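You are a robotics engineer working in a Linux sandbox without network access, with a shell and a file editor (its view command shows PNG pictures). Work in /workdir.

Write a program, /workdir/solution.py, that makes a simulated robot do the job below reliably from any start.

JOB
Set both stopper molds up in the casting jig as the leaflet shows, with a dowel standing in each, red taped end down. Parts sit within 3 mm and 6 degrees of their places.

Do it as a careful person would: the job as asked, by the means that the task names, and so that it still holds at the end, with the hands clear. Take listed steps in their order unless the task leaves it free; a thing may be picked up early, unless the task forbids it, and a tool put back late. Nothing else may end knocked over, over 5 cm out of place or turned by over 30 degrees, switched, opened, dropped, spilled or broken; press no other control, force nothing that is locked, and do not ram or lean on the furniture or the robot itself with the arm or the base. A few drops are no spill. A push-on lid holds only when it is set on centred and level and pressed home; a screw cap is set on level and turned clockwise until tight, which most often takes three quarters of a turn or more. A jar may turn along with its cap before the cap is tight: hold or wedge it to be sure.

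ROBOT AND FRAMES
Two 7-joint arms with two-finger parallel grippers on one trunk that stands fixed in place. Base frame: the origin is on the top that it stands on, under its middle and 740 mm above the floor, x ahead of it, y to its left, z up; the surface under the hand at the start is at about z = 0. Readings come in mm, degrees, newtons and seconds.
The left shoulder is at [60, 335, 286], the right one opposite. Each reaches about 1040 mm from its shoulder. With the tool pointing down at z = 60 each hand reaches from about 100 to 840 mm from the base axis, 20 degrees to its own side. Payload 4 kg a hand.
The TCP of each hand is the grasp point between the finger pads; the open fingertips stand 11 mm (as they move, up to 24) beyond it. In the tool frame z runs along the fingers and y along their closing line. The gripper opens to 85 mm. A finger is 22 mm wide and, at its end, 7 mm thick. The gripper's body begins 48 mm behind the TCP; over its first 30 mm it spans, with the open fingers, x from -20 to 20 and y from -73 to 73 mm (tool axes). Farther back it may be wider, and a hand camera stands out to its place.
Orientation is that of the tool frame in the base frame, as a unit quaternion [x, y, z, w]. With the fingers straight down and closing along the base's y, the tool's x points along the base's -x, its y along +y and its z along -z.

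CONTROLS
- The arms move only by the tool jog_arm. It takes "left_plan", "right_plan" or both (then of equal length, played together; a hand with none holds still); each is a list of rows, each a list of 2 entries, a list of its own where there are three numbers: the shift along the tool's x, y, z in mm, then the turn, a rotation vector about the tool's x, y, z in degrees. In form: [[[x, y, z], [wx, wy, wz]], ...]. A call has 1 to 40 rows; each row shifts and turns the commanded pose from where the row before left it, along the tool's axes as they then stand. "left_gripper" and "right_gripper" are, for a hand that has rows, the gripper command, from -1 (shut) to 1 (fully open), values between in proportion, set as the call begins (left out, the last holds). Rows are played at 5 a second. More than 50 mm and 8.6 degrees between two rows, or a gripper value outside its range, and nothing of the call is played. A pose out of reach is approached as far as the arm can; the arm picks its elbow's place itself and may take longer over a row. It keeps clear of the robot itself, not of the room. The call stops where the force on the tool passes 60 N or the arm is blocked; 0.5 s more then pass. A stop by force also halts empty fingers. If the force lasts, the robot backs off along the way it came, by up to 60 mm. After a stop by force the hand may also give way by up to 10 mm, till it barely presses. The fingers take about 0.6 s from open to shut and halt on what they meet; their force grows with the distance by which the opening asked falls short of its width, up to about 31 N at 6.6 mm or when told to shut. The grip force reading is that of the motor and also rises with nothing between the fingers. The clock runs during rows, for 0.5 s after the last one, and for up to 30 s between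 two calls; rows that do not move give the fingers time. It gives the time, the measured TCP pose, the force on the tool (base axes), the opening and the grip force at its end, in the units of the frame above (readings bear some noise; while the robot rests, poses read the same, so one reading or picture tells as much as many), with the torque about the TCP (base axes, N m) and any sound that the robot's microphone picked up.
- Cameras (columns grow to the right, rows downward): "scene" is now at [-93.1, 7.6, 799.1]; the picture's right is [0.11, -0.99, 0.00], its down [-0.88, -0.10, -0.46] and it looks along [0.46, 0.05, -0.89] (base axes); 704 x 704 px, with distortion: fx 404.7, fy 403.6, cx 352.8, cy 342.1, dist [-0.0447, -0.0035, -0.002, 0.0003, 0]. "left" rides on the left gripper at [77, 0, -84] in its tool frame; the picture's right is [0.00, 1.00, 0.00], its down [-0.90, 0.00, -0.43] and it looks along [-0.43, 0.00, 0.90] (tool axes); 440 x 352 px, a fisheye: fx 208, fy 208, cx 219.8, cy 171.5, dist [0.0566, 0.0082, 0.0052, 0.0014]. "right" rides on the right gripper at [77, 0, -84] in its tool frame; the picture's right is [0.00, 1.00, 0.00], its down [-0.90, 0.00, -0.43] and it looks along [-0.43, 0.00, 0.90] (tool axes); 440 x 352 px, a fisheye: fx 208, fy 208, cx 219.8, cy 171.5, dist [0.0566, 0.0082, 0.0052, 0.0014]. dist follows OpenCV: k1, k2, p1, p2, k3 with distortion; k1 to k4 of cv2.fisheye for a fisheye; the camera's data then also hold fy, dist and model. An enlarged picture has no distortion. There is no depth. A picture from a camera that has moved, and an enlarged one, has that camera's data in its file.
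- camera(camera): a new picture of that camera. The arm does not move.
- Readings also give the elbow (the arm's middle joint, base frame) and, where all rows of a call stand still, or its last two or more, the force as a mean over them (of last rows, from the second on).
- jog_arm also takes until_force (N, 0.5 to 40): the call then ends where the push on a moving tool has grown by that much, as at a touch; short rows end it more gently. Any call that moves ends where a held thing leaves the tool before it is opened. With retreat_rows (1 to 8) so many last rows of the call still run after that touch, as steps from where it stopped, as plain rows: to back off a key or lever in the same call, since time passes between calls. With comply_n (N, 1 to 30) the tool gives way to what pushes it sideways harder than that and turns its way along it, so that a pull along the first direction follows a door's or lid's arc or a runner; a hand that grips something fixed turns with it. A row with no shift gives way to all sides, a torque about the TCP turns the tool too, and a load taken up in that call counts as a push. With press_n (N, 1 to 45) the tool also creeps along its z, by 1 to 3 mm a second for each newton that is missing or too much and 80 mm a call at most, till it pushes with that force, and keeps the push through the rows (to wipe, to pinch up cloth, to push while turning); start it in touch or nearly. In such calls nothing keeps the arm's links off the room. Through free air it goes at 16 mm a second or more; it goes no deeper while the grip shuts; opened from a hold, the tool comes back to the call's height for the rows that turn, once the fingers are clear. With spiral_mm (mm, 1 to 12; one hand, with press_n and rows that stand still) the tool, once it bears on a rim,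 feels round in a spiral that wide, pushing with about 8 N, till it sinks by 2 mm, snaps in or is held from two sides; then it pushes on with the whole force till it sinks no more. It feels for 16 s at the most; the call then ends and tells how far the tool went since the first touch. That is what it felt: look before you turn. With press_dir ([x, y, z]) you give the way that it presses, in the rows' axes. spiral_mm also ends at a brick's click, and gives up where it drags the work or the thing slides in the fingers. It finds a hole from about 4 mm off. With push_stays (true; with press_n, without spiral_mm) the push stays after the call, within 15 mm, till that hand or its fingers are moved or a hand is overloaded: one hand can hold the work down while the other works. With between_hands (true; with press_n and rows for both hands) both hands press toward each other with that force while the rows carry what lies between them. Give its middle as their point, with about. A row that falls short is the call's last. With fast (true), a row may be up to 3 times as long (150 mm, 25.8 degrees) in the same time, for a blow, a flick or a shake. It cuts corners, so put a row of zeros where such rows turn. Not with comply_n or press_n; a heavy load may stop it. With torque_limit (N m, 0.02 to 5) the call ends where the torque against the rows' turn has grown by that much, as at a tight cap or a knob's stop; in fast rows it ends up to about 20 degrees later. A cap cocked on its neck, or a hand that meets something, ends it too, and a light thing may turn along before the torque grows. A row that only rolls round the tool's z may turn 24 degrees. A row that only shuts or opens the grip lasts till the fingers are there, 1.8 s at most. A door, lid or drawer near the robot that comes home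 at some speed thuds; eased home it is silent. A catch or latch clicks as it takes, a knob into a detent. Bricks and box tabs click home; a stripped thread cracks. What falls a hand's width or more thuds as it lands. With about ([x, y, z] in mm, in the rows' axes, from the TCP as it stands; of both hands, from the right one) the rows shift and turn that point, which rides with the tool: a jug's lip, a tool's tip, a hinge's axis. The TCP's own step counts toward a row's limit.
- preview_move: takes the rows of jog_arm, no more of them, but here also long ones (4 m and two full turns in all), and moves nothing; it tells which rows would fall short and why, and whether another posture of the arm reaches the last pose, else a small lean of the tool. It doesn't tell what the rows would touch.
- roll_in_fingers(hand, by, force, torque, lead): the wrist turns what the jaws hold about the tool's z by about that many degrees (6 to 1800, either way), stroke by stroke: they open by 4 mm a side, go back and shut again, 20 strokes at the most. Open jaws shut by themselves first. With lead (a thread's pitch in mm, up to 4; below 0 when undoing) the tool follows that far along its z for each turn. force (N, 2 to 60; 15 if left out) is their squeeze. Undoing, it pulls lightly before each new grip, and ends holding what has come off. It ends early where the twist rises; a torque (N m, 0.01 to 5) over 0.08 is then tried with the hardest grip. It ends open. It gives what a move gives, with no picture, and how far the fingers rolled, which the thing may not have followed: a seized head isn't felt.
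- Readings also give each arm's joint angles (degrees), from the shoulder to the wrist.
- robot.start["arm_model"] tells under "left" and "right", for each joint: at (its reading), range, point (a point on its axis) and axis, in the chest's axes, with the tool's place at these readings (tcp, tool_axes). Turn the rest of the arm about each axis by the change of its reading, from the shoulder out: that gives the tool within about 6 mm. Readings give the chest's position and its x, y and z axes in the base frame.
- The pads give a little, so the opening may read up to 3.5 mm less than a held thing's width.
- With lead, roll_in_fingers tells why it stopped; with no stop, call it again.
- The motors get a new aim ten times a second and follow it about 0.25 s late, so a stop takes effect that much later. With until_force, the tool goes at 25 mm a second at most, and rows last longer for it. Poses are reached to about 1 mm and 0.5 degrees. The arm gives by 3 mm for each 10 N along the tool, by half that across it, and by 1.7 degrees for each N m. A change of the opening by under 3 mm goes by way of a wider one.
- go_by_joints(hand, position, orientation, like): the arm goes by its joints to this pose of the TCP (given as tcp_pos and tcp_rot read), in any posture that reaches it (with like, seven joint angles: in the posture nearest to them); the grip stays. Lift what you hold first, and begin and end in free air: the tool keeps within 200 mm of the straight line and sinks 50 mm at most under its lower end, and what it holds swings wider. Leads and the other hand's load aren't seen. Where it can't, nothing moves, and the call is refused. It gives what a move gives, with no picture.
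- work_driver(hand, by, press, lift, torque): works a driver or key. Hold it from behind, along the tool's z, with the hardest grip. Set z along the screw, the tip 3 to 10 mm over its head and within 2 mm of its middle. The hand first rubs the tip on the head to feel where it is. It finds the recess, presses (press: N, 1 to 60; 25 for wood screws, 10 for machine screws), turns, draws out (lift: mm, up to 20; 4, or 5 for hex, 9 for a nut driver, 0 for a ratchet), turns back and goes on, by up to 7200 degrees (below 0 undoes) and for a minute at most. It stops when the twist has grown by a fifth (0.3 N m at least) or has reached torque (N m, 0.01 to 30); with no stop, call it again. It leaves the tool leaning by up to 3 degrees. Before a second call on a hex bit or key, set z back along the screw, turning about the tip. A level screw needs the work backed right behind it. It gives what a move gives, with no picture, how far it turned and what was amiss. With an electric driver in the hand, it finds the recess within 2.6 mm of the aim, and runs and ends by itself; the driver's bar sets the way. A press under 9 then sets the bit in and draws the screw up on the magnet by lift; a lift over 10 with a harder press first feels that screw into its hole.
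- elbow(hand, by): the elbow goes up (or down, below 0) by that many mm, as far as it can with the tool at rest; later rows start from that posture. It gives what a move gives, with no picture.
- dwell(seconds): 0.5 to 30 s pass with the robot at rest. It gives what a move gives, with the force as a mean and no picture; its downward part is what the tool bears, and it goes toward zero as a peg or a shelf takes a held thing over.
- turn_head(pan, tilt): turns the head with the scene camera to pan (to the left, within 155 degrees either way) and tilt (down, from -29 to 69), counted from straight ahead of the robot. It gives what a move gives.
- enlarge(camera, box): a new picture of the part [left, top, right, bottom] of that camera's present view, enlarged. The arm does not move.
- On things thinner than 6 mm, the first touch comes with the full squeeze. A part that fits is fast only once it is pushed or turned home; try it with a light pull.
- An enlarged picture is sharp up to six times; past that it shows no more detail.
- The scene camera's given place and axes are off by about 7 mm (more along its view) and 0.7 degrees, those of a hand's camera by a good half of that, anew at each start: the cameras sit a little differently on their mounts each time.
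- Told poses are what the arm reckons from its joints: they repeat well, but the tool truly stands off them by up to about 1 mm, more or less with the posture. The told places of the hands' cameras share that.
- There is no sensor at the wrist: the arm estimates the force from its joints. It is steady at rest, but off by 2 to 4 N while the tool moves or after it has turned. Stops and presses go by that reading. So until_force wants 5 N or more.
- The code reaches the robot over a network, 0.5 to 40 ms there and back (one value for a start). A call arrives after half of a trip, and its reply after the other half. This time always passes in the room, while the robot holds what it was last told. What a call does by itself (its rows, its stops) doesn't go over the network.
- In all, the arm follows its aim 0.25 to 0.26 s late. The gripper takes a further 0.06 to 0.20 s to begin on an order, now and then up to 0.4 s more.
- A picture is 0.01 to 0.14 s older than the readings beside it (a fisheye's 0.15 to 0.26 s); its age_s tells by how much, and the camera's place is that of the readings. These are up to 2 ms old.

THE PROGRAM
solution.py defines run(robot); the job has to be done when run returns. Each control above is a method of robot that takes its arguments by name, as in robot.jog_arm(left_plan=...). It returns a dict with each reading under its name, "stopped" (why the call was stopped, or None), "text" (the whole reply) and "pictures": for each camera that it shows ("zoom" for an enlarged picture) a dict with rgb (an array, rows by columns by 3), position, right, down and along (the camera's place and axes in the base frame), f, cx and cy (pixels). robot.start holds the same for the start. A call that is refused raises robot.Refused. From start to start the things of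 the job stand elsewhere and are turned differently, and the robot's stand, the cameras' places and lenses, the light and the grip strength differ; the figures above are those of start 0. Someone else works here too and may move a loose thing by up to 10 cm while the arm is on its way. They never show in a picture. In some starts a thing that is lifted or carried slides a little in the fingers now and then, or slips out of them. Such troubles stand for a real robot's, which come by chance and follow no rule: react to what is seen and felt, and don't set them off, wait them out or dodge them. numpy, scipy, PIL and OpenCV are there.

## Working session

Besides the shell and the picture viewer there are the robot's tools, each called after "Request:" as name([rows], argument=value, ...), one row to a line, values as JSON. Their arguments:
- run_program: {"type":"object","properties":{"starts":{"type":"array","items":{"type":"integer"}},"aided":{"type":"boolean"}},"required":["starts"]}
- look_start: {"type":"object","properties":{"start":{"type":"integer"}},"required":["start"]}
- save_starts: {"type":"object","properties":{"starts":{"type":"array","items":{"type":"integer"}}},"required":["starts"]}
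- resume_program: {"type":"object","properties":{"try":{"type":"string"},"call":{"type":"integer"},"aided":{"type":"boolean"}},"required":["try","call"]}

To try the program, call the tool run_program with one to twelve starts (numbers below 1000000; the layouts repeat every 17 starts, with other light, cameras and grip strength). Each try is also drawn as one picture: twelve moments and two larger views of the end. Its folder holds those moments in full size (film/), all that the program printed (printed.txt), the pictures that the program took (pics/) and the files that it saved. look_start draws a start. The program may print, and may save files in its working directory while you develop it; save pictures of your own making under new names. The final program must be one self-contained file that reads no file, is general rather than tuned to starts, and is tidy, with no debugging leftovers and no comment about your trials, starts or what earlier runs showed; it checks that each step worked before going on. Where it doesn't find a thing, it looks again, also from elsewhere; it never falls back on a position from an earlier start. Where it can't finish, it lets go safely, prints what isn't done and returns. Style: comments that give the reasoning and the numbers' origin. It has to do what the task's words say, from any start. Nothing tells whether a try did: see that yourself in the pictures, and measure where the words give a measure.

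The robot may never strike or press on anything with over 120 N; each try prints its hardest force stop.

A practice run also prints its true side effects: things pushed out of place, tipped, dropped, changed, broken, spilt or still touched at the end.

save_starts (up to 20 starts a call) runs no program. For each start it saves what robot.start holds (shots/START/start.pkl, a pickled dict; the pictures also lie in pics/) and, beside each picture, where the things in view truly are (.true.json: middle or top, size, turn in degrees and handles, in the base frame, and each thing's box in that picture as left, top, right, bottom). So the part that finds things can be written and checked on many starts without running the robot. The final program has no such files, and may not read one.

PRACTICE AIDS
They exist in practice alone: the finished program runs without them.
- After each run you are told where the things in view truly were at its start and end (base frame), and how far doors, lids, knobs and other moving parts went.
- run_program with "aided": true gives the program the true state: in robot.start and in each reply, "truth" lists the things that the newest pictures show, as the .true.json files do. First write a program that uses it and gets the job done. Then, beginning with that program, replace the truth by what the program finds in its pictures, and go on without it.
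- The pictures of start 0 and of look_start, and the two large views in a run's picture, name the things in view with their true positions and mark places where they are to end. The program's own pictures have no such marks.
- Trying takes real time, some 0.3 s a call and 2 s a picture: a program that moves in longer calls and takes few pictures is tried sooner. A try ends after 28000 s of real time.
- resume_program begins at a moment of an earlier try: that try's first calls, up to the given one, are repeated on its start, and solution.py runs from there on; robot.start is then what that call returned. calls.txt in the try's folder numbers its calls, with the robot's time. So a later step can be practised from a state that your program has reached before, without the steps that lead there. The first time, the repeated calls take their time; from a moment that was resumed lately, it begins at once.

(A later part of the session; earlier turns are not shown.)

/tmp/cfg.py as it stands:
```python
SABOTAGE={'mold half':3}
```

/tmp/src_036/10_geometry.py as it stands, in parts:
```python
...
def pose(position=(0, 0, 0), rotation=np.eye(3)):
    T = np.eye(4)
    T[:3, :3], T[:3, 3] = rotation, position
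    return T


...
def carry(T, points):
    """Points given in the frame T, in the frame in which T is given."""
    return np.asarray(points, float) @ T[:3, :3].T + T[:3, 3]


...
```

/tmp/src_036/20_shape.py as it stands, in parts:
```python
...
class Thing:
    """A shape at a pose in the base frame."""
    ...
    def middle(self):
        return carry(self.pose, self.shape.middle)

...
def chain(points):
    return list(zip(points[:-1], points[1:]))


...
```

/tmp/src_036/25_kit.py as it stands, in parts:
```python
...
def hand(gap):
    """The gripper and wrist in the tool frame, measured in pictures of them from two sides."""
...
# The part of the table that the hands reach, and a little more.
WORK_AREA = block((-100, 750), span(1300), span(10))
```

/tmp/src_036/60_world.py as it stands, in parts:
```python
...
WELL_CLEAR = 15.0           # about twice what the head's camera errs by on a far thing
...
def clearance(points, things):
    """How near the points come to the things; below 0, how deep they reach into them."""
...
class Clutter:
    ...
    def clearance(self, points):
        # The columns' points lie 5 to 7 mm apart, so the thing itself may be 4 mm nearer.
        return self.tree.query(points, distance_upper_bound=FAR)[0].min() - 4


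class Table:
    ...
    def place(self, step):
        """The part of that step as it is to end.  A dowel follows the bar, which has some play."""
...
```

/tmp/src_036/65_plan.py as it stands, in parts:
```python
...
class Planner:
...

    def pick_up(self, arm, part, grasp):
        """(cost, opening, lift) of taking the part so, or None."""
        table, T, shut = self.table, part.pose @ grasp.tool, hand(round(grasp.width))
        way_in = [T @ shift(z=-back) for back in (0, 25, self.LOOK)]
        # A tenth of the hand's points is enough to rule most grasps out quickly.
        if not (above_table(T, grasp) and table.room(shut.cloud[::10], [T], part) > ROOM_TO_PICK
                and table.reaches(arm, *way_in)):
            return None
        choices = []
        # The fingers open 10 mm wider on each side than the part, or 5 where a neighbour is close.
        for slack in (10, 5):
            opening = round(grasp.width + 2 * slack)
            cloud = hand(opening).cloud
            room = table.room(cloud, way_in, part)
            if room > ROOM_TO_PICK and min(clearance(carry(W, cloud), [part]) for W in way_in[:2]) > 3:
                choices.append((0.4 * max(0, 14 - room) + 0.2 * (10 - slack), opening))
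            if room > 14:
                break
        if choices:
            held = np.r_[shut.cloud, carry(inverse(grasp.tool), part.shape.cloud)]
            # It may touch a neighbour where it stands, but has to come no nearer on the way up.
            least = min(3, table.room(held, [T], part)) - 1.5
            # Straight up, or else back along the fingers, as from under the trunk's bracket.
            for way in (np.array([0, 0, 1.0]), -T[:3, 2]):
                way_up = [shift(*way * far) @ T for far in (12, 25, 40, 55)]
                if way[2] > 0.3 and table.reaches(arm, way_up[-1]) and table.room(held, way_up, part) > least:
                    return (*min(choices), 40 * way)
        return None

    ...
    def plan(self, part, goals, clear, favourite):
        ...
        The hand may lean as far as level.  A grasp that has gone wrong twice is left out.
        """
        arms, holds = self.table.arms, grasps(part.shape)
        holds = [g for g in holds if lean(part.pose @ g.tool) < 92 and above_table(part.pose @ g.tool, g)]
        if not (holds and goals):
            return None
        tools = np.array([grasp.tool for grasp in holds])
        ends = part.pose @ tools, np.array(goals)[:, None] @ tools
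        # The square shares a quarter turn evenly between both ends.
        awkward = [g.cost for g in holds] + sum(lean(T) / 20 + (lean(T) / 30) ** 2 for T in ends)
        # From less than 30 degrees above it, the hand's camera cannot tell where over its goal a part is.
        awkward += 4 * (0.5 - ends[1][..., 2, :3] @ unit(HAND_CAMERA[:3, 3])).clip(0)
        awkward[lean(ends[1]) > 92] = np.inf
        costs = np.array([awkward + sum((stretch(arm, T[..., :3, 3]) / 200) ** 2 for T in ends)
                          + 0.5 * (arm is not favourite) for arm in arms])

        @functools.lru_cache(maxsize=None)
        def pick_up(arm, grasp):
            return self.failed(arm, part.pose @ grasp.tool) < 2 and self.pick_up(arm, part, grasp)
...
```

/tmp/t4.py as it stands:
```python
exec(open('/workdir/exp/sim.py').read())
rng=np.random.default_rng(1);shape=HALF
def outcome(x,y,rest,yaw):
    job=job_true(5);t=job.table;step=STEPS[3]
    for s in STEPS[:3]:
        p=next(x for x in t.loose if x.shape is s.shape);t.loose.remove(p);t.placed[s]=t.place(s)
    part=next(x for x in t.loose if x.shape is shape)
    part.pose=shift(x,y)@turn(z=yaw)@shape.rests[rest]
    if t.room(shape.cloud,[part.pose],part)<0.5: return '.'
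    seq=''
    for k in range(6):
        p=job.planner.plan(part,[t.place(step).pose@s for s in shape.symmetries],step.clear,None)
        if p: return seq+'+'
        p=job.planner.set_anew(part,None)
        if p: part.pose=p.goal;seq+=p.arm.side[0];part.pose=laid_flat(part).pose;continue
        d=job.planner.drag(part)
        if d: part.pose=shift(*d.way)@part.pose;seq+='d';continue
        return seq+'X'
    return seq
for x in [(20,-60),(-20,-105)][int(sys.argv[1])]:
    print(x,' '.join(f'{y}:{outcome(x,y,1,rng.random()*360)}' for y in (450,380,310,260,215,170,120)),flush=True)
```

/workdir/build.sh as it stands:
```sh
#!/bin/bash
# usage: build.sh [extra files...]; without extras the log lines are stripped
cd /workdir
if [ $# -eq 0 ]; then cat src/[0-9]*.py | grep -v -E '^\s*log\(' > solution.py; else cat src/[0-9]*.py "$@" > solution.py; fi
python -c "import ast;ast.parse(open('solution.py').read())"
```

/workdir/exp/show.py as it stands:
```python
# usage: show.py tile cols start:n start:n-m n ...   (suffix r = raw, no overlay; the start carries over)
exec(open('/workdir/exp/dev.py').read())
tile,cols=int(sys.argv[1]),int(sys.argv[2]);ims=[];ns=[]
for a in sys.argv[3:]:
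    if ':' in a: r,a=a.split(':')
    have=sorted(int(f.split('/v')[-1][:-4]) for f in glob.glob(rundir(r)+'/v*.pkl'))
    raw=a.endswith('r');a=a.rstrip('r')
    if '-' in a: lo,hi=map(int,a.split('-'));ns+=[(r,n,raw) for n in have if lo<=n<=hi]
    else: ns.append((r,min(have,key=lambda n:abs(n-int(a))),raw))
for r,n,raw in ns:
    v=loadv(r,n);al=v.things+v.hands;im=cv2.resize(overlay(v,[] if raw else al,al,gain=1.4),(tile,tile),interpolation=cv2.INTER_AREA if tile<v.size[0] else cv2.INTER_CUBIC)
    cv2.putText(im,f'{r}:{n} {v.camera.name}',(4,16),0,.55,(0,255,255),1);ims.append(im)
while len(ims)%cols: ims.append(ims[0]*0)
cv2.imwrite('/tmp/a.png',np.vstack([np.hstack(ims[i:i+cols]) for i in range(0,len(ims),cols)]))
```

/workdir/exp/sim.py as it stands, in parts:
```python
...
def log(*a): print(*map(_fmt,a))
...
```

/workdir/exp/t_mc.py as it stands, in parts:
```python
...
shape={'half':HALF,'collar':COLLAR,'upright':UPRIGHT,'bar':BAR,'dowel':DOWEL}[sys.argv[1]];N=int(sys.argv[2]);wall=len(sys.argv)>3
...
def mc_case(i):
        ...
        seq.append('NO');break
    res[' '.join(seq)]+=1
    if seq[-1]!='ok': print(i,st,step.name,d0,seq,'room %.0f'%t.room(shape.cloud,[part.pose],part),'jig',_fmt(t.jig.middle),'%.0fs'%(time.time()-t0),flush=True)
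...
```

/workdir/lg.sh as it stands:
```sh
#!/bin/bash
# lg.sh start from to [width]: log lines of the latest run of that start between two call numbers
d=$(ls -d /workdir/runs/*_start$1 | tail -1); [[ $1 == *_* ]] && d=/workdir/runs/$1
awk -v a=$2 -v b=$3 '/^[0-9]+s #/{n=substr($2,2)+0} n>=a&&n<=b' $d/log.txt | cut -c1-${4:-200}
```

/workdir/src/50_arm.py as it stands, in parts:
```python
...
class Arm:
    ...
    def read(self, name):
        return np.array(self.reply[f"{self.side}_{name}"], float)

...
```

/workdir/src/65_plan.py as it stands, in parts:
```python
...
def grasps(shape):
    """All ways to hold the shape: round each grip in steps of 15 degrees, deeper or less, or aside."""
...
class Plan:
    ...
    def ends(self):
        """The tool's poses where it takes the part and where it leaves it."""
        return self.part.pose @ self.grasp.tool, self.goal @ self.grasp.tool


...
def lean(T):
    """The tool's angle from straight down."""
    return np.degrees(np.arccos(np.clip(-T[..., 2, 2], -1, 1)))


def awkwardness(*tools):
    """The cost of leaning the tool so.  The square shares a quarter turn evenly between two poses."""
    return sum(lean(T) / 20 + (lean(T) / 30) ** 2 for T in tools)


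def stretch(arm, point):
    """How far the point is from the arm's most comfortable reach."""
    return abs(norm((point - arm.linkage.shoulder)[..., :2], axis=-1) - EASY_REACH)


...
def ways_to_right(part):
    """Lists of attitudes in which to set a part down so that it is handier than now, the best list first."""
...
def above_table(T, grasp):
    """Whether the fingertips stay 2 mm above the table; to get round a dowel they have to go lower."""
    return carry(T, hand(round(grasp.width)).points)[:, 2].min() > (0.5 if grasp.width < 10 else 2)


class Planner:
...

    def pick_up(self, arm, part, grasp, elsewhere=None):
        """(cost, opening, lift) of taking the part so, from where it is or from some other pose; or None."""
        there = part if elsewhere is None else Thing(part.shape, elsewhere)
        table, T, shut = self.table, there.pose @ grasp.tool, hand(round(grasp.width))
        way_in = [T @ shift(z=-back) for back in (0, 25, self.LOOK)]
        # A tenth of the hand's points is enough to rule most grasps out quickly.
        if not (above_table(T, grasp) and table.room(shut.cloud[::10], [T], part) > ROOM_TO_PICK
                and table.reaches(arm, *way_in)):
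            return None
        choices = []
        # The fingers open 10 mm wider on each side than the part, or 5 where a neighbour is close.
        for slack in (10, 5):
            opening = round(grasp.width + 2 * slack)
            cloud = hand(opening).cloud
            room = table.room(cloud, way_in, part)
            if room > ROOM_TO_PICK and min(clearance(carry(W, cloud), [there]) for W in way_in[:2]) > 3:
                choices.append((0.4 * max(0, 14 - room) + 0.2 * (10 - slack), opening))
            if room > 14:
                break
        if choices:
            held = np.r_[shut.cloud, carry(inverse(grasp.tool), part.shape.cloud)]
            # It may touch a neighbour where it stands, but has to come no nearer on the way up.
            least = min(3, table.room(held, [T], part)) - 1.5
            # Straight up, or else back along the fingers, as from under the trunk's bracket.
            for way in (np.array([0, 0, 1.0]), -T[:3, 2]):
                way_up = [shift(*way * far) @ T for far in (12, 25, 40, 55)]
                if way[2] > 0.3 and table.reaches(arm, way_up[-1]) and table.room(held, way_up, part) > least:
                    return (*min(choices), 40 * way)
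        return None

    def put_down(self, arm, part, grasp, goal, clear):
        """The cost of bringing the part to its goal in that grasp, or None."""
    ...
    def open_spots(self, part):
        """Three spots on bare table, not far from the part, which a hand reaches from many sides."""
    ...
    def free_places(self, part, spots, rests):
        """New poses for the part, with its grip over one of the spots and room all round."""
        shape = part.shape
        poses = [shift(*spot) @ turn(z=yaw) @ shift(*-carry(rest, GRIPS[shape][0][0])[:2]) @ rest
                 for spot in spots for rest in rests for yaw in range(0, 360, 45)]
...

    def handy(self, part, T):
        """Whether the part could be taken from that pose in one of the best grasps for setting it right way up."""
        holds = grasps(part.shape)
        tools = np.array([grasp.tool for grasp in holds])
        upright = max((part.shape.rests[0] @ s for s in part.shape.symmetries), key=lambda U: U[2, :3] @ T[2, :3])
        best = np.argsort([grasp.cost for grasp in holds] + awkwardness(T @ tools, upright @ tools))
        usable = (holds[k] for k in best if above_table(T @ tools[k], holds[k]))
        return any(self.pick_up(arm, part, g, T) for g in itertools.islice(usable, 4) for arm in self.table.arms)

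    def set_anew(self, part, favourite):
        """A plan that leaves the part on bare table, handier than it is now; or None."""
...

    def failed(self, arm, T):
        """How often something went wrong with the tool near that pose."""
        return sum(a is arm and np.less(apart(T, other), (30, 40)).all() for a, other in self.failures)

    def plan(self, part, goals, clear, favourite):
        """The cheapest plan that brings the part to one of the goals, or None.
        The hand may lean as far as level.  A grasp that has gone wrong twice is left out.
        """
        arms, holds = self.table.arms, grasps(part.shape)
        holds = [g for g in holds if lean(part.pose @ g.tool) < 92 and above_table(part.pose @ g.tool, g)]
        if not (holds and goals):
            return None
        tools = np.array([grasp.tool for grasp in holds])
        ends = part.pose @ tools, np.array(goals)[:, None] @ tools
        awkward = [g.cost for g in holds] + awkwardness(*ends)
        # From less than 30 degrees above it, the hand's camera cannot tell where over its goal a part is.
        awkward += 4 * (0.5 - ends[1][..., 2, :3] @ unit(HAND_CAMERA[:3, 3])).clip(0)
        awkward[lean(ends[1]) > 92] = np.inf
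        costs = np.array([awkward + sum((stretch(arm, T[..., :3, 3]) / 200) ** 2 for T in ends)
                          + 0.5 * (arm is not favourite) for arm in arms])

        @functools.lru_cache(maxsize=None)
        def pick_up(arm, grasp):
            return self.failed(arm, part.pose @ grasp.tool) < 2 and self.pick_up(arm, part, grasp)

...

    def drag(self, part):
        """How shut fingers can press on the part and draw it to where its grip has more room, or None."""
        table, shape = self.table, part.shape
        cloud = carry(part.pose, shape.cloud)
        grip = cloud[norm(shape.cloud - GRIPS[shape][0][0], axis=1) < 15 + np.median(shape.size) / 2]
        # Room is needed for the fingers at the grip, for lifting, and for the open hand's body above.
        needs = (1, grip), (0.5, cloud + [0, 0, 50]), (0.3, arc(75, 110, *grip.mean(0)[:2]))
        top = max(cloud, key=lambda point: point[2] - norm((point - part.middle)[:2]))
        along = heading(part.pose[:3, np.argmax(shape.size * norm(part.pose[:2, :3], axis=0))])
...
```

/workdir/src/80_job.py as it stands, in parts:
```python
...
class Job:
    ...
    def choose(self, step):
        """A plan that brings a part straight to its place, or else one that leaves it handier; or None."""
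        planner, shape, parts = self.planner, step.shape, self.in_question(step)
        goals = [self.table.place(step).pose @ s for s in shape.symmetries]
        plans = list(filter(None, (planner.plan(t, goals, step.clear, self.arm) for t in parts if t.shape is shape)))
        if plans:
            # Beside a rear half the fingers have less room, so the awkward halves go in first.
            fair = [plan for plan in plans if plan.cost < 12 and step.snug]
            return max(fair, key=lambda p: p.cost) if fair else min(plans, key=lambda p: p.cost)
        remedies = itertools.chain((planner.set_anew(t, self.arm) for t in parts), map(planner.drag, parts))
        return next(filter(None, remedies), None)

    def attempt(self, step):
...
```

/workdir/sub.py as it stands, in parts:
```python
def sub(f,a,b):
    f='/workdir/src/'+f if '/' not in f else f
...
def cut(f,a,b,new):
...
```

```bash
cd /workdir && cat > /tmp/t6.py <<'EOF'
import sys
want=int(sys.argv[2]);sys.argv=sys.argv[:2]+['0']
exec(open('/workdir/exp/t_mc.py').read())
for i in range(want+1): st,job,step,part=mc_case(i)
t=job.table;pl=job.planner
log([x.middle[:2] for x in t.loose],[x.shape.name for x in t.loose])
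for k in range(4):
    spots=pl.open_spots(part);log(part,'spots',spots)
    if pl.plan(part,[t.place(step).pose@s for s in shape.symmetries],step.clear,None): print('ok');break
    for rests in ways_to_right(part):
        g=pl.free_places(part,spots,rests);print('   goals',len(g),'handy',sum(pl.handy(part,T) for T in g))
    p=pl.set_anew(part,None)
    if not p: break
    log('  ',p,pl.handy(part,p.goal));part.pose=p.goal
EOF
python /tmp/t6.py half 9 | cut -c1-250;python /tmp/t6.py upright 11 | cut -c1-250
```

```text
{}
[[135.9 180.6] [442.0 409.0] [410.0 -296.0] [250.0 -135.0] [448.0 -217.0] [250.0 -215.0] [370.0 61.0]] [mold half collar upright dowel upright dowel bridge bar]
<mold half [135.9 180.6 24.9] yaw -41.2 up [1 0 0]> spots [[290.0 300.0 0] [330.0 380.0 0] [210.0 340.0 0]]
   goals 24 handy 17
   goals 96 handy 64
   Plan(right <mold half [135.9 180.6 24.9] yaw -41.2 up [1 0 0]> tcp [127.7 187.9 54.7] lean 0/0 cam -41/180 w 22 gc 4.0 open 42 cost 6.7) True
<mold half [279.0 297.0 24.9] yaw 180.0 up [1 0 0]> spots [[290.0 300.0 0] [330.0 380.0 0] [210.0 340.0 0]]
   goals 24 handy 17
   goals 95 handy 63
   Plan(left <mold half [279.0 297.0 24.9] yaw 180.0 up [1 0 0]> tcp [294.0 297.0 54.7] lean 0/0 cam -0/45 w 22 gc 4.7 open 42 cost 6.2) True
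<mold half [324.3 370.1 24.9] yaw -135.0 up [1 0 0]> spots [[330.0 380.0 0] [290.0 300.0 0] [250.0 380.0 0]]
   goals 24 handy 16
   goals 95 handy 62
   Plan(left <mold half [324.3 370.1 24.9] yaw -135.0 up [1 0 0]> tcp [332.1 377.9 54.7] lean 0/0 cam 45/90 w 22 gc 4.0 open 42 cost 5.3) True
<mold half [333.0 369.0 24.9] yaw -90.0 up [1 0 0]> spots [[330.0 380.0 0] [290.0 300.0 0] [250.0 380.0 0]]
   goals 24 handy 16
   goals 95 handy 62
   Plan(left <mold half [333.0 369.0 24.9] yaw -90.0 up [1 0 0]> tcp [333.0 380.0 54.7] lean 0/0 cam 90/45 w 22 gc 4.0 open 42 cost 5.3) True
{}
[[195.9 -227.2] [300.0 -135.0] [439.0 -53.0] [300.0 -215.0] [188.0 -31.0]] [upright dowel upright dowel bridge bar]
<upright [195.9 -227.2 62.0] yaw -83.3 up [0 0 -1]> spots [[370.0 380.0 0] [210.0 -300.0 0] [290.0 340.0 0]]
   goals 24 handy 24
   goals 46 handy 33
```

```bash
cd /workdir && cat >> /tmp/t6.py <<'EOF'
holds=grasps(shape);tools=np.array([g.tool for g in holds]);T=part.pose;U=shape.rests[0]
best=np.argsort([g.cost for g in holds]+awkwardness(T@tools,U@tools))
goals=pl.free_places(part,spots,[U])
for k in [k for k in best if above_table(T@tools[k],holds[k])][:8]:
    g=holds[k];log(g.width,g.cost,lean(T@g.tool),lean(U@g.tool),[(bool(pl.pick_up(a,part,g)),sum(pl.put_down(a,part,g,G,15) is not None for G in goals)) for a in t.arms])
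EOF
python /tmp/t6.py half 9 | tail -8| cut -c1-250
```

```text
21.8 4 45.0 45.0 [[True 0] [False 7]]
21.8 4 45.0 45.0 [[False 8] [False 4]]
21.8 4 30.0 60.0 [[False 0] [False 0]]
21.8 4 30.0 60.0 [[True 0] [False 2]]
21.8 4 60.0 30.0 [[False 14] [False 8]]
21.8 4.67 45.0 45.0 [[False 10] [False 7]]
21.8 4.67 45.0 45.0 [[True 0] [False 8]]
21.8 4.67 45.0 45.0 [[False 7] [False 4]]
```

```bash
cd /workdir && python - <<'EOF'
from sub import *
f='src/65_plan.py'
sub(f,'''    def pick_up(self, arm, part, grasp, elsewhere=None):
        """(cost, opening, lift) of taking the part so, from where it is or from some other pose; or None."""
        there = part if elsewhere is None else Thing(part.shape, elsewhere)
        table, T, shut = self.table, there.pose @ grasp.tool, hand(round(grasp.width))
''','''    def pick_up(self, arm, part, grasp):
        """(cost, opening, lift) of taking the part so, or None."""
        table, T, shut = self.table, part.pose @ grasp.tool, hand(round(grasp.width))
''')
sub(f,"min(clearance(carry(W, cloud), [there]) for W","min(clearance(carry(W, cloud), [part]) for W")
cut(f,'def awkwardness(*tools):','def stretch(arm, point):','')
sub(f,'''        awkward = [g.cost for g in holds] + awkwardness(*ends)
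''','''        # The square shares a quarter turn evenly between both ends.
        awkward = [g.cost for g in holds] + sum(lean(T) / 20 + (lean(T) / 30) ** 2 for T in ends)
''')
cut(f,'    def handy(self, part, T):','    def failed(self, arm, T):','')
sub(f,'''    def drag(self, part):''','''    def leads_on(self, plan, goals, clear):
        """Whether the part could be brought to one of the goals from where the plan leaves it."""
        now, plan.part.pose = plan.part.pose, plan.goal
        onward = self.plan(plan.part, goals, clear, None)
        plan.part.pose = now
        return bool(onward)

    def set_anew(self, part, goals, clear, favourite):
        """A plan that leaves the part on bare table, if it can so that the next gets it further; or None."""
        spots, makeshift = self.open_spots(part), None
        for rests in ways_to_right(part):
            untried = places = self.free_places(part, spots, rests)
            # About every third heading suits some arm, so a dozen tries find one if there is any.
            for _ in range(12):
                plan = self.plan(part, untried, WELL_CLEAR, favourite)
                if not plan:
                    break
                if not goals or self.leads_on(plan, goals, clear):
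                    return plan
                makeshift, untried = makeshift or plan, [T for T in untried if T is not plan.goal]
            goals = goals + places
        return makeshift

    def drag(self, part):''')
sub('src/80_job.py','''        remedies = itertools.chain((planner.set_anew(t, self.arm) for t in parts), map(planner.drag, parts))
        return next(filter(None, remedies), None)
''','''        anew = (planner.set_anew(t, goals * (t.shape is shape), step.clear, self.arm) for t in parts)
        return next(filter(None, itertools.chain(anew, map(planner.drag, parts))), None)
''')
for g in ('exp/t_mc.py','/tmp/t4.py','/tmp/t5.py'):
    s=open(g).read()
    s=s.replace("set_anew(part,None)","set_anew(part,[t.place(step).pose@s for s in shape.symmetries],step.clear,None)")
    s=s.replace("res[' '.join(seq)]+=1","res[' '.join(seq)]+=1;res['maxtime']=max(res['maxtime'],round(time.time()-t0))")
    open(g,'w').write(s)
EOF
(OMP_NUM_THREADS=1 timeout 1500 python exp/t_mc.py half 70 > /tmp/o1.txt 2>&1 & OMP_NUM_THREADS=1 timeout 1500 python exp/t_mc.py upright 50 > /tmp/o2.txt 2>&1; wait); cat /tmp/o1.txt /tmp/o2.txt | grep -v "^  " | cut -c1-220
```

```text
47 1 left rear mold half <mold half [65.0 41.7 23.0] yaw -5.9 up [0 0 1]> ['NO'] room 4 jig [285.0 -20.0 12] 13s
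{'drag set set ok': 2, 'maxtime': 24, 'set ok': 25, 'ok': 19, 'set set ok': 19, 'drag ok': 1, 'drag set ok': 1, 'NO': 1, 'set set set ok': 2}
11 14 left upright <upright [195.9 -227.2 62.0] yaw -83.3 up [0 0 -1]> ['NO'] room 25 jig [285.0 80.0 12] 4s
25 16 left upright <upright [184.7 -209.4 62.0] yaw -10.2 up [0 0 -1]> ['NO'] room 25 jig [335.0 -20.0 12] 6s
{'ok': 26, 'maxtime': 9, 'drag set ok': 3, 'set ok': 17, 'set set ok': 2, 'NO': 2}
```

```bash
cd /workdir && sed -i 's/WORK_AREA = block((-100, 750)/WORK_AREA = block((-160, 750)/' src/25_kit.py && cat exp/t_plan.py | head -30; (OMP_NUM_THREADS=1 timeout 560 sh -c 'python exp/t_mc.py collar 30; python exp/t_mc.py bar 30' > /tmp/o1.txt 2>&1 & OMP_NUM_THREADS=1 timeout 560 python exp/t_mc.py dowel 30 > /tmp/o2.txt 2>&1; wait); cat /tmp/o1.txt /tmp/o2.txt | grep -v "^  " | cut -c1-220
```

```text
# dry run of plans and routes on all layouts
exec(open('/workdir/exp/sim.py').read())
for st in map(int,sys.argv[1:]):
    job=job_true(st);t=job.table;P=job.planner;out=[];t0=time.time();cur=None
    def go(a,T,load=None):
        r=next(P.routes(a,T,load),None)
        if r is None: out.append(f'\n   NOWAY {a.side} {_fmt(a.aim)}->{_fmt(T)}\n')
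        set_arm(a,T,a.gap)
    n=0
    while t.to_do() and n<20:
        n+=1;step=t.to_do()[0];c=job.choose(step)
        if not c: out.append('NONE');break
        p=c;direct=near(Thing(p.part.shape,p.goal),t.place(step),1,1);a=p.arm
        if job.arm not in(None,a): go(job.arm,job.arm.rest)
        job.arm=a;set_arm(a,a.aim,p.opening);G,E=p.ends
        looks=[G@shift(z=-b) for b in(140,105) if t.reaches(a,G@shift(z=-b)) and t.room(hand(p.opening).cloud,[G@shift(z=-b)],p.part)>5]
        go(a,(looks+[G@shift(z=-70)])[0])
        t.loose.remove(p.part);set_arm(a,shift(*p.lift)@G,p.grasp.width);load=Thing(p.part.shape,inverse(p.grasp.tool))
        go(a,shift(z=step.clear+25+.07*step.shape.size[0] if direct else 40)@E,load)
        t.add(Thing(p.part.shape,p.goal));set_arm(a,E@shift(z=-70),p.grasp.width+10)
        out.append(f"{a.side[0]}{'' if direct else '*'}{p.cost:.0f}"+(f"(w{p.grasp.width:.0f} {lean(G):.0f}/{lean(E):.0f})" if p.cost>4.5 else ''))
    print(st,*out,f'{time.time()-t0:.0f}s',flush=True)
{'set ok': 16, 'maxtime': 13, 'ok': 14}
{'drag ok': 2, 'maxtime': 29, 'ok': 16, 'set ok': 11, 'drag set ok': 1}
{'ok': 22, 'maxtime': 3, 'set ok': 8}
```

```bash
cd /workdir && (OMP_NUM_THREADS=1 timeout 560 python exp/t_plan.py 0 1 2 3 4 5 6 7 8 > /tmp/o1.txt 2>&1 & OMP_NUM_THREADS=1 timeout 560 python exp/t_plan.py 9 10 11 12 13 14 15 16 > /tmp/o2.txt 2>&1; wait); cat /tmp/o1.txt /tmp/o2.txt | cut -c1-220; grep -n "does not go in" runs/041_start61/log.txt | cut -c1-80; grep -n "hand expected" runs/041_start52/log.txt | cut -c1-80
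```

```text
0 l4 r1 r2 l2 l1 l1 r3 r0 r0 r0 8s
1 r3 l1 l2 l2 l1 l0 r1 r0 r1 r1 6s
2 l4 r6(w22 0/0) l2 l2 l1 l1 r4 r3 r0 r0 7s
3 l6(w50 15/15) l3 l1 r3 l2 l0 r1 r0 r0 r0 7s
4 l4 r2 r1 l2 l1 r1 l3 l0 r1 r0 7s
5 r9(w22 15/15) r5(w22 0/0) r3 r*6(w22 0/0) r3 l2 r1 r0 r0 r1 r1 19s
6 r4 r3 r1 r2 l2 r1 l3 l0 r1 r0 6s
7 l2 r1 l2 r2 l2 l1 r1 l1 r1 r0 6s
8 r8(w22 15/15) r6(w50 15/15) l2 l4 l4 l0 l12(w20 30/30) l0 r1 r1 10s
9 r8(w22 15/15) l1 l1 r2 r3 r0 r0 l1 l1 r1 7s
10 l4 r4 r2 r3 l2 l0 r1 r2 r0 r0 6s
11 l2 l2 l1 l1 r11(w54 15/15) l1 l0 l0 l1 r1 6s
12 r4 l1 l1 l1 l1 l0 l2 l8(w32 0/0) l1 r1 6s
13 r3 r2 l2 r3 l2 l0 r1 r2 r0 r0 6s
14 r4 l1 l1 l1 l5(w54 15/15) l1 l2 l2 l1 r1 6s
15 r8(w22 15/15) r7(w50 15/15) r1 l6(w50 15/15) l2 r1 r3 l1 r1 r0 12s
16 r9(w50 15/15) r2 r2 l2 l7(w54 0/0) l0 r1 r3 r0 r0 9s
252:621s #378 ! attempt Trouble('the part does not go in')
115:262s #171 ! attempt Trouble('the part is not where the hand expected it')
132:347s #234 ! attempt Trouble('the part is not where the hand expected it')
```

```bash
cd /workdir && ./lg.sh 61 325 420 200 | grep -v "confirm\|placed\|> travel" | head -60; echo; ./lg.sh 52 155 240 200 | grep -v "confirm\|placed\|> travel" | head -40
```

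```text
538s #334 in_hand -> <mold half [325.9 -68.2 105.2] yaw -90.4 up [0 -0 1]> q0.85 f0.98 e73 (2.6)
538s #334 hold changed [0.44 -0.78 1.23 0.52 0.01 0.09]
543s #338 in_hand -> <mold half [324.7 -68.3 81.1] yaw -90.2 up [-0 -0.07 1]> q0.77 f0.99 e74 (12.4)
543s #338 hold changed [0.24 0.12 2.39 0.11 3.71 0.35]
559s #348 in_hand -> <mold half [331.6 -69.9 107.9] yaw -89.2 up [-0 -0 1]> q0.74 f0.99 e69 (11.4)
559s #348 hold changed [-5.22 -1.74 5.91 -0.66 0.22 -0.61]
574s #356 in_hand -> <mold half [295.5 -66.6 107.5] yaw -91.2 up [0.01 -0.03 1]> q0.87 f0.95 e90 (13.7)
574s #356 hold changed [4.74 2.14 -6.22 1.01 1.51 0.69]
591s #364 in_hand -> <mold half [344.1 -68.2 110.6] yaw -89.4 up [0.01 0.09 1]> q0.77 f0.97 e57 (11.2)
591s #364 hold changed [0.12 -0.12 -2.17 -0.29 -5.28 -0.72]
605s #368 in_hand -> <mold half [324.5 -68.8 81.5] yaw -90.2 up [-0 -0.06 1]> q0.77 f0.99 e72 (12.6)
605s #368 hold changed [0.41 -0.28 2.52 -0.23 3.5 0.38]
621s #378 in_hand -> <mold half [331.9 -66.4 107.8] yaw -89.6 up [-0 -0.01 1]> q0.86 f0.99 e72 (11.8)
621s #378 hold changed [-5.64 1.57 5.96 -0.56 0.45 -0.23]
621s #378 ! attempt Trouble('the part does not go in')
621s #378 > put_aside
621s #378 > set_down T([346.0 404.0 10.9] cam -135 lean 90)
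657s #411 in_hand -> <mold half [362.6 386.0 56.7] yaw -134.8 up [0 -1 0.03]> q0.96 f1.00 e248 (9.7)
657s #411 hold changed [2.97 -0.42 -6.39 0.04 -1.53 -0.09]
671s #413 lowered -15 True [1 0.36 0.84 -0.22 -0.17 -0.28]
674s #415 > survey

262s #171   anyhow <mold half [287.8 18.49 42.2] yaw 95.8 up [-0.47 0.04 0.88]> q0.85 f0.98 e275
262s #171 ! attempt Trouble('the part is not where the hand expected it')
262s #171 > attempt left rear mold half
262s #171 choose -> Plan(right <mold half [287.8 18.49 42.2] yaw 95.8 up [-0.47 0.04 0.88]> tcp [290.7 32.1 67.4] lean 28/0 cam 5/0 w 50 gc 2.5 open 70 cost 7.2) (1.4)
318s #200 look_at -> <mold half [287.4 18.83 42.7] yaw 95.7 up [-0.47 0.04 0.88]> q0.87 f0.64 e188 (0.6)
320s #202 > inspect mold half [287.8 18.49 42.2]
347s #234   anyhow <mold half [287.6 18.38 42.3] yaw 95.8 up [-0.47 0.04 0.88]> q0.84 f0.97 e268
347s #234 ! attempt Trouble('the part is not where the hand expected it')
347s #234 > attempt left rear mold half
347s #234 choose -> Plan(left <mold half [287.6 18.38 42.3] yaw 95.8 up [-0.47 0.04 0.88]> tcp [289.5 9.26 71.4] lean 13/15 cam -85/-90 w 22 gc 4.0 open 42 cost 6.5) (1.2)
```

```bash
cd /workdir && ./lg.sh 61 318 333 200 | grep "choose\|look_at"; grep -A3 "^#*33[48]" runs/041_start61/truth.log | head -12 | cut -c1-400; python exp/show.py 330 4 61:333 334 337 338 347 348 355 356 52:200
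```

```text
334 538.2 [('mold half', [346.0, 28.0, 33.0], 90.0, 0), ('mold half', [324.0, 29.0, 33.0], -90.0, 0), ('mold half', [326.0, -68.0, 105.0], -90.0, 0), ('mold half', [347.0, -68.0, 33.0], 90.0, 0), ('mold collar', [390.0, 267.0, 10.0], -178.0, 0), ('upright', [441.0, -64.0, 62.0], 159.0, 0), ('taped dowel', [350.0, -235.0, 89.0], -90.0, 0), ('upright', [147.0, 4.0, 62.0], 70.0, 0), ('taped dowel', [
335 542.4 [('mold half', [346.0, 28.0, 33.0], 90.0, 0), ('mold half', [324.0, 29.0, 33.0], -90.0, 0), ('mold half', [324.0, -68.0, 84.0], -89.0, 0), ('mold half', [347.0, -68.0, 33.0], 90.0, 0), ('mold collar', [390.0, 267.0, 10.0], -178.0, 0), ('upright', [441.0, -64.0, 62.0], 159.0, 0), ('taped dowel', [350.0, -235.0, 89.0], -90.0, 0), ('upright', [147.0, 4.0, 62.0], 70.0, 0), ('taped dowel', [3
336 543.4 [('mold half', [346.0, 28.0, 33.0], 90.0, 0), ('mold half', [324.0, 29.0, 33.0], -90.0, 0), ('mold half', [325.0, -68.0, 84.0], -89.0, 0), ('mold half', [347.0, -68.0, 33.0], 90.0, 0), ('mold collar', [390.0, 267.0, 10.0], -178.0, 0), ('upright', [441.0, -64.0, 62.0], 159.0, 0), ('taped dowel', [350.0, -235.0, 89.0], -90.0, 0), ('upright', [147.0, 4.0, 62.0], 70.0, 0), ('taped dowel', [3
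337 543.4 [('mold half', [346.0, 28.0, 33.0], 90.0, 0), ('mold half', [324.0, 29.0, 33.0], -90.0, 0), ('mold half', [325.0, -68.0, 84.0], -89.0, 0), ('mold half', [347.0, -68.0, 33.0], 90.0, 0), ('mold collar', [390.0, 267.0, 10.0], -178.0, 0), ('upright', [441.0, -64.0, 62.0], 159.0, 0), ('taped dowel', [350.0, -235.0, 89.0], -90.0, 0), ('upright', [147.0, 4.0, 62.0], 70.0, 0), ('taped dowel', [3
338 543.4 [('mold half', [346.0, 28.0, 33.0], 90.0, 0), ('mold half', [324.0, 29.0, 33.0], -90.0, 0), ('mold half', [325.0, -68.0, 84.0], -89.0, 0), ('mold half', [347.0, -68.0, 33.0], 90.0, 0), ('mold collar', [390.0, 267.0, 10.0], -178.0, 0), ('upright', [441.0, -64.0, 62.0], 159.0, 0), ('taped dowel', [350.0, -235.0, 89.0], -90.0, 0), ('upright', [147.0, 4.0, 62.0], 70.0, 0), ('taped dowel', [3
339 543.4 [('mold half', [346.0, 28.0, 33.0], 90.0, 0), ('mold half', [324.0, 29.0, 33.0], -90.0, 0), ('mold half', [325.0, -68.0, 84.0], -89.0, 0), ('mold half', [347.0, -68.0, 33.0], 90.0, 0), ('mold collar', [390.0, 267.0, 10.0], -178.0, 0), ('upright', [441.0, -64.0, 62.0], 159.0, 0), ('taped dowel', [350.0, -235.0, 89.0], -90.0, 0), ('upright', [147.0, 4.0, 62.0], 70.0, 0), ('taped dowel', [3
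340 543.4 [('mold half', [346.0, 28.0, 33.0], 90.0, 0), ('mold half', [324.0, 29.0, 33.0], -90.0, 0), ('mold half', [325.0, -68.0, 84.0], -89.0, 0), ('mold half', [347.0, -68.0, 33.0], 90.0, 0), ('mold collar', [390.0, 267.0, 10.0], -178.0, 0), ('upright', [441.0, -64.0, 62.0], 159.0, 0), ('taped dowel', [350.0, -235.0, 89.0], -90.0, 0), ('upright', [147.0, 4.0, 62.0], 70.0, 0), ('taped dowel', [3
341 556.9 [('mold half', [346.0, 28.0, 33.0], 90.0, 0), ('mold half', [324.0, 29.0, 33.0], -90.0, 0), ('mold half', [325.0, -68.0, 104.0], -89.0, 0), ('mold half', [347.0, -68.0, 33.0], 90.0, 0), ('mold collar', [390.0, 267.0, 10.0], -178.0, 0), ('upright', [441.0, -64.0, 62.0], 159.0, 0), ('taped dowel', [350.0, -235.0, 89.0], -90.0, 0), ('upright', [147.0, 4.0, 62.0], 70.0, 0), ('taped dowel', [
```

View /tmp/a.png

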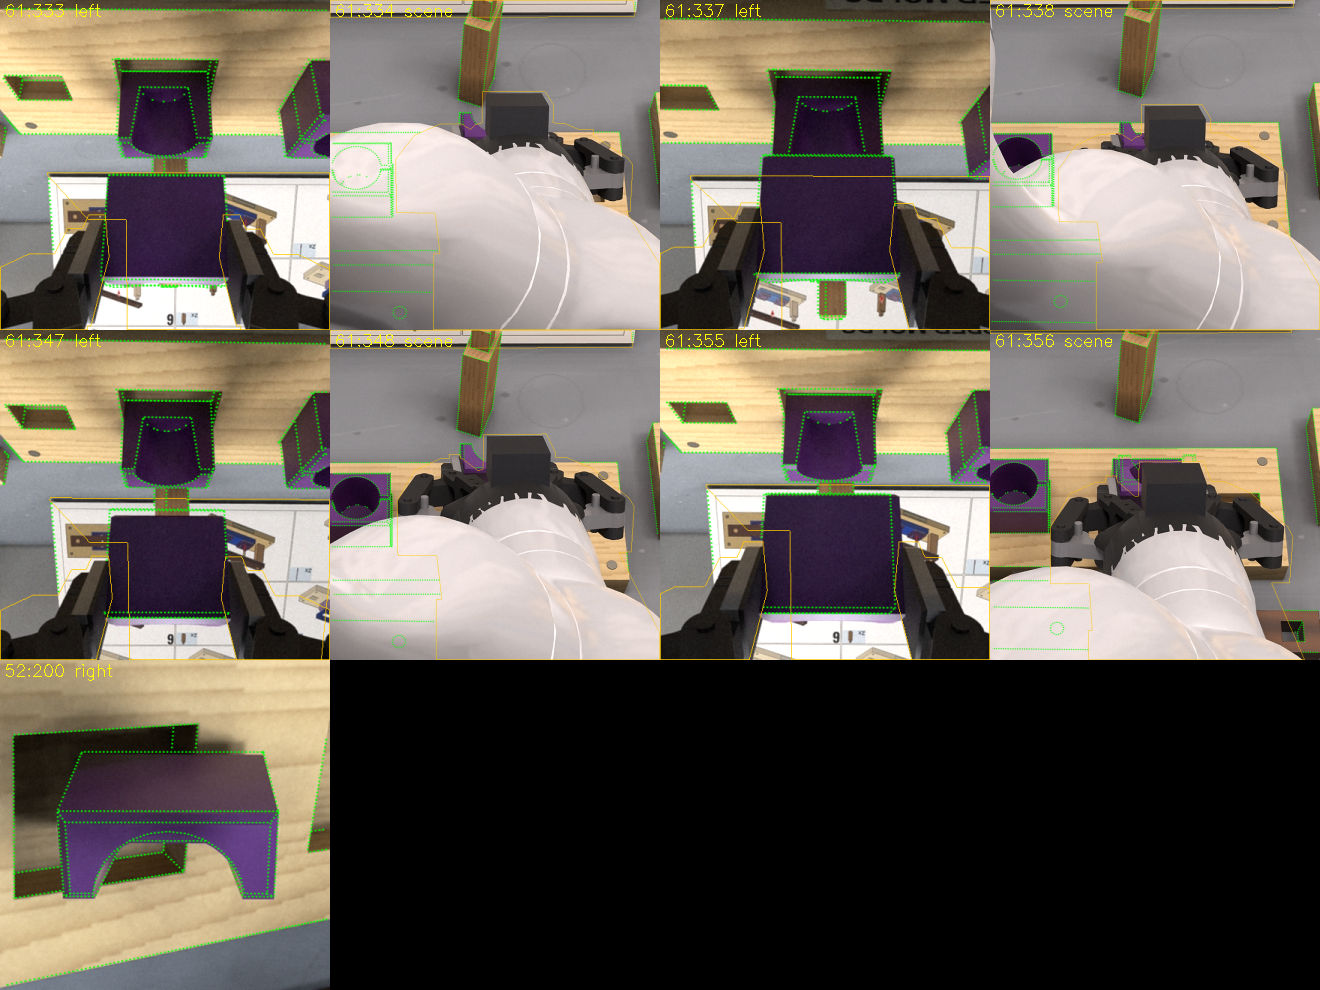

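```bash
cd /workdir; echo "SABOTAGE={'mold half':3,'upright':1,'collar':0.5,'bridge bar':0.5,'dowel':0.5}" > /tmp/cfg.py; ./build.sh exp/log.py exp/sab.py /tmp/cfg.py
```

```text
(no output)
```

Request:
run_program(starts=[63,49,55,42], aided=true)

```text
start 63: the program ran to its end; ended at 451 s after 235 calls; force stops 0; side effects: none; picture: runs/042_start63/film.png
truly, at the start (base frame, mm): mold half middle [180.0, 244.0, 23.0], turned 48.0 degrees; mold half middle [342.0, 250.0, 23.0], turned -100.0 degrees; mold half middle [407.0, 9.0, 23.0], turned -33.0 degrees; mold half middle [399.0, 121.0, 23.0], turned 18.0 degrees; mold collar middle [451.0, 370.0, 10.0], turned 53.0 degrees; upright middle [180.0, -74.0, 62.0], turned 177.0 degrees; taped dowel middle [300.0, -185.0, 89.0], turned -90.0 degrees; upright middle [230.0, -218.0, 62.0], turned -121.0 degrees; taped dowel middle [300.0, -265.0, 89.0], turned -90.0 degrees; bridge bar middle [109.0, -22.0, 10.0], turned -96.0 degrees; leaflet middle [554.0, 30.0, 133.0], turned -90.0 degrees; brass post middle [342.0, -390.0, 93.0], turned -90.0 degrees; long stem middle [342.0, -430.0, 55.0], turned -90.0 degrees; short stem middle [298.0, -410.0, 35.0], turned -90.0 degrees; long stem middle [342.0, -470.0, 55.0], turned -90.0 degrees; short stem middle [298.0, -450.0, 35.0], turned -90.0 degrees
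truly, at the end (base frame, mm): mold half middle [252.0, 77.0, 33.0], turned 173.0 degrees; mold half middle [297.0, 78.0, 33.0], turned 90.0 degrees; mold half middle [296.0, -18.0, 33.0], turned 90.0 degrees; mold half middle [399.0, 121.0, 23.0], turned 18.0 degrees; mold collar middle [451.0, 370.0, 10.0], turned 53.0 degrees; upright middle [180.0, -74.0, 62.0], turned 177.0 degrees; taped dowel middle [300.0, -185.0, 89.0], turned -90.0 degrees; upright middle [230.0, -218.0, 62.0], turned -121.0 degrees; taped dowel middle [300.0, -265.0, 89.0], turned -90.0 degrees; bridge bar middle [109.0, -22.0, 10.0], turned -96.0 degrees; red scrap tray middle [280.0, 780.0, 13.0], turned -90.0 degrees; walnut base middle [285.0, -710.0, 13.0], turned -90.0 degrees; raindrop middle [193.0, -624.0, 18.0], turned -90.0 degrees; amber pane middle [420.0, 795.0, 52.0], turned -90.0 degrees; raindrop middle [193.0, -568.0, 18.0], turned -90.0 degrees; amber pane middle [365.0, 978.0, 56.0], turned 0.0 degrees
left rear mold half: the part left the fingers
left rear mold half: the part left the fingers
left rear mold half: the part left the fingers
Stopping: no mold half can be taken hold of.
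Not done: left front mold half, right front mold half, collar, left upright, right upright, bridge bar, left dowel, right dowel.

start 49: the program ran to its end; ended at 1378 s after 902 calls; force stops 0; side effects: none; picture: runs/042_start49/film.png
truly, at the start (base frame, mm): mold half middle [87.0, 37.0, 23.0], turned -32.0 degrees; mold half middle [111.0, 133.0, 23.0], turned -160.0 degrees; mold half middle [93.0, 230.0, 23.0], turned -48.0 degrees; mold half middle [104.0, -67.0, 23.0], turned 103.0 degrees; mold collar middle [549.0, 154.0, 10.0], turned -95.0 degrees; upright middle [244.0, -431.0, 62.0], turned 106.0 degrees; taped dowel middle [350.0, -335.0, 89.0], turned -90.0 degrees; upright middle [399.0, -282.0, 62.0], turned 142.0 degrees; taped dowel middle [350.0, -415.0, 89.0], turned -90.0 degrees; bridge bar middle [224.0, -168.0, 10.0], turned -87.0 degrees; leaflet middle [551.0, -181.0, 133.0], turned -90.0 degrees; brass post middle [392.0, -540.0, 93.0], turned -90.0 degrees; long stem middle [392.0, -580.0, 55.0], turned -90.0 degrees; short stem middle [348.0, -560.0, 35.0], turned -90.0 degrees
truly, at the end (base frame, mm): mold half middle [324.0, -168.0, 33.0], turned -90.0 degrees; mold half middle [346.0, -168.0, 33.0], turned 90.0 degrees; mold half middle [324.0, -72.0, 33.0], turned -90.0 degrees; mold half middle [346.0, -72.0, 33.0], turned 90.0 degrees; mold collar middle [335.0, -120.0, 34.0], turned -90.0 degrees; upright middle [335.0, -238.0, 72.0], turned -90.0 degrees; taped dowel middle [335.0, -169.0, 107.0], turned -90.0 degrees; upright middle [335.0, -2.0, 72.0], turned -90.0 degrees; taped dowel middle [335.0, -73.0, 107.0], turned -91.0 degrees; bridge bar middle [335.0, -120.0, 120.0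], turned 90.0 degrees; lantern roof middle [415.0, 880.0, 138.0], turned -90.0 degrees; raindrop middle [243.0, -774.0, 18.0], turned -90.0 degrees; raindrop middle [243.0, -718.0, 18.0], turned -90.0 degrees; lantern frame middle [415.0, 880.0, 107.0], turned -90.0 degrees; brass post middle [392.0, -660.0, 93.0], turned -90.0 degrees; raindrop middle [243.0, -662.0, 18.0], turned -90.0 degrees
left rear mold half: the part left the fingers
left rear mold half: the part left the fingers
left rear mold half: the part left the fingers
collar: the part is not where the hand expected it
collar: the part left the fingers
left upright: the part left the fingers
bridge bar: the part left the fingers
All ten parts are seen at their places.

start 55: the program ran to its end; ended at 3271 s after 1924 calls; force stops 0; side effects: none; picture: runs/042_start55/film.png
truly, at the start (base frame, mm): mold half middle [255.0, 271.0, 23.0], turned -119.0 degrees; mold half middle [185.0, 97.0, 23.0], turned -12.0 degrees; mold half middle [412.0, 30.0, 23.0], turned -155.0 degrees; mold half middle [399.0, 382.0, 23.0], turned 168.0 degrees; mold collar middle [400.0, 268.0, 10.0], turned -137.0 degrees; upright middle [267.0, -321.0, 62.0], turned -63.0 degrees; taped dowel middle [350.0, -235.0, 89.0], turned -90.0 degrees; upright middle [445.0, -104.0, 62.0], turned 99.0 degrees; taped dowel middle [350.0, -315.0, 89.0], turned -90.0 degrees; bridge bar middle [151.0, -152.0, 10.0], turned 53.0 degrees; leaflet middle [616.0, -1.0, 133.0], turned -92.0 degrees; brass post middle [392.0, -440.0, 93.0], turned -90.0 degrees; long stem middle [392.0, -480.0, 55.0], turned -90.0 degrees; short stem middle [348.0, -460.0, 35.0], turned -90.0 degrees; long stem middle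 [392.0, -520.0, 55.0], turned -90.0 degrees; short stem middle [348.0, -500.0, 35.0], turned -90.0 degrees
truly, at the end (base frame, mm): mold half middle [323.0, 29.0, 33.0], turned -90.0 degrees; mold half middle [345.0, -67.0, 33.0], turned 90.0 degrees; mold half middle [323.0, -67.0, 33.0], turned -90.0 degrees; mold half middle [345.0, 29.0, 33.0], turned 90.0 degrees; mold collar middle [334.0, -19.0, 34.0], turned 90.0 degrees; upright middle [335.0, 98.0, 72.0], turned 90.0 degrees; taped dowel middle [365.0, -5.0, 28.0], turned -180.0 degrees; upright middle [335.0, -138.0, 72.0], turned 90.0 degrees; taped dowel middle [334.0, 28.0, 107.0], turned -91.0 degrees; bridge bar middle [335.0, -20.0, 120.0], turned -90.0 degrees; raindrop middle [243.0, -674.0, 18.0], turned -90.0 degrees; walnut base middle [335.0, -760.0, 13.0], turned -90.0 degrees; raindrop middle [243.0, -618.0, 18.0], turned -90.0 degrees; red scrap tray middle [330.0, 730.0, 13.0], turned -90.0 degrees; amber pane middle [415.0, 928.0, 56.0], turned 0.0 degrees; brass post middle [392.0, -560.0, 93.0], turned -90.0 degrees
left rear mold half: the part left the fingers
left rear mold half: the part left the fingers
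left rear mold half: the part left the fingers
collar: the part left the fingers
left upright: the part left the fingers
bridge bar: the part left the fingers
left dowel: the part left the fingers
right dowel: things are not where they were
right dowel: things are not where they were
right dowel: the part is not where the hand expected it
right dowel: things are not where they were
right dowel: the part is not where the hand expected it
right dowel: things are not where they were
right dowel: things are not where they were
right dowel: the part is not where the hand expected it
right dowel: the part is not where the hand expected it
right dowel: the part is not where the hand expected it
right dowel: things are not where they were
right dowel: the part is not where the hand expected it
Stopping: the right dowel could not be set.
Not done: right dowel.

start 42: the program ran to its end; ended at 1432 s after 1012 calls; force stops 0; side effects: none; picture: runs/042_start42/film.png
truly, at the start (base frame, mm): mold half middle [412.0, 158.0, 23.0], turned 104.0 degrees; mold half middle [269.0, 174.0, 23.0], turned -37.0 degrees; mold half middle [116.0, 32.0, 23.0], turned 59.0 degrees; mold half middle [160.0, 280.0, 23.0], turned 178.0 degrees; mold collar middle [289.0, 352.0, 10.0], turned -11.0 degrees; upright middle [151.0, -153.0, 62.0], turned -61.0 degrees; taped dowel middle [300.0, -235.0, 89.0], turned -90.0 degrees; upright middle [129.0, -265.0, 62.0], turned 6.0 degrees; taped dowel middle [300.0, -315.0, 89.0], turned -90.0 degrees; bridge bar middle [178.0, 30.0, 10.0], turned 88.0 degrees; leaflet middle [519.0, -130.0, 133.0], turned -91.0 degrees; brass post middle [342.0, -440.0, 93.0], turned -90.0 degrees; long stem middle [342.0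, -480.0, 55.0], turned -90.0 degrees; short stem middle [298.0, -460.0, 35.0], turned -90.0 degrees; long stem middle [342.0, -520.0, 55.0], turned -90.0 degrees; brass post middle [342.0, -560.0, 93.0], turned -90.0 degrees
truly, at the end (base frame, mm): mold half middle [296.0, -68.0, 33.0], turned 90.0 degrees; mold half middle [296.0, 28.0, 33.0], turned 90.0 degrees; mold half middle [274.0, 29.0, 33.0], turned -90.0 degrees; mold half middle [274.0, -67.0, 33.0], turned -90.0 degrees; mold collar middle [285.0, -19.0, 34.0], turned 90.0 degrees; upright middle [285.0, 98.0, 72.0], turned 90.0 degrees; taped dowel middle [286.0, -67.0, 107.0], turned 152.0 degrees; upright middle [285.0, -138.0, 72.0], turned 90.0 degrees; taped dowel middle [286.0, 28.0, 107.0], turned -82.0 degrees; bridge bar middle [286.0, -19.0, 120.0], turned -90.0 degrees; raindrop middle [193.0, -674.0, 18.0], turned -90.0 degrees; walnut base middle [285.0, -760.0, 13.0], turned -90.0 degrees; red scrap tray middle [280.0, 730.0, 13.0], turned -90.0 degrees; raindrop middle [193.0, -618.0, 18.0], turned -90.0 degrees; brass post middle [342.0, -560.0, 93.0], turned -90.0 degrees; amber pane middle [420.0, 745.0, 52.0], turned -90.0 degrees
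left rear mold half: the part left the fingers
left rear mold half: the part left the fingers
left rear mold half: the part left the fingers
left rear mold half: the part is not where the hand expected it
left front mold half: the part is not where the hand expected it
left upright: the part left the fingers
left dowel: the part left the fingers
right dowel: the part left the fingers
All ten parts are seen at their places.
```

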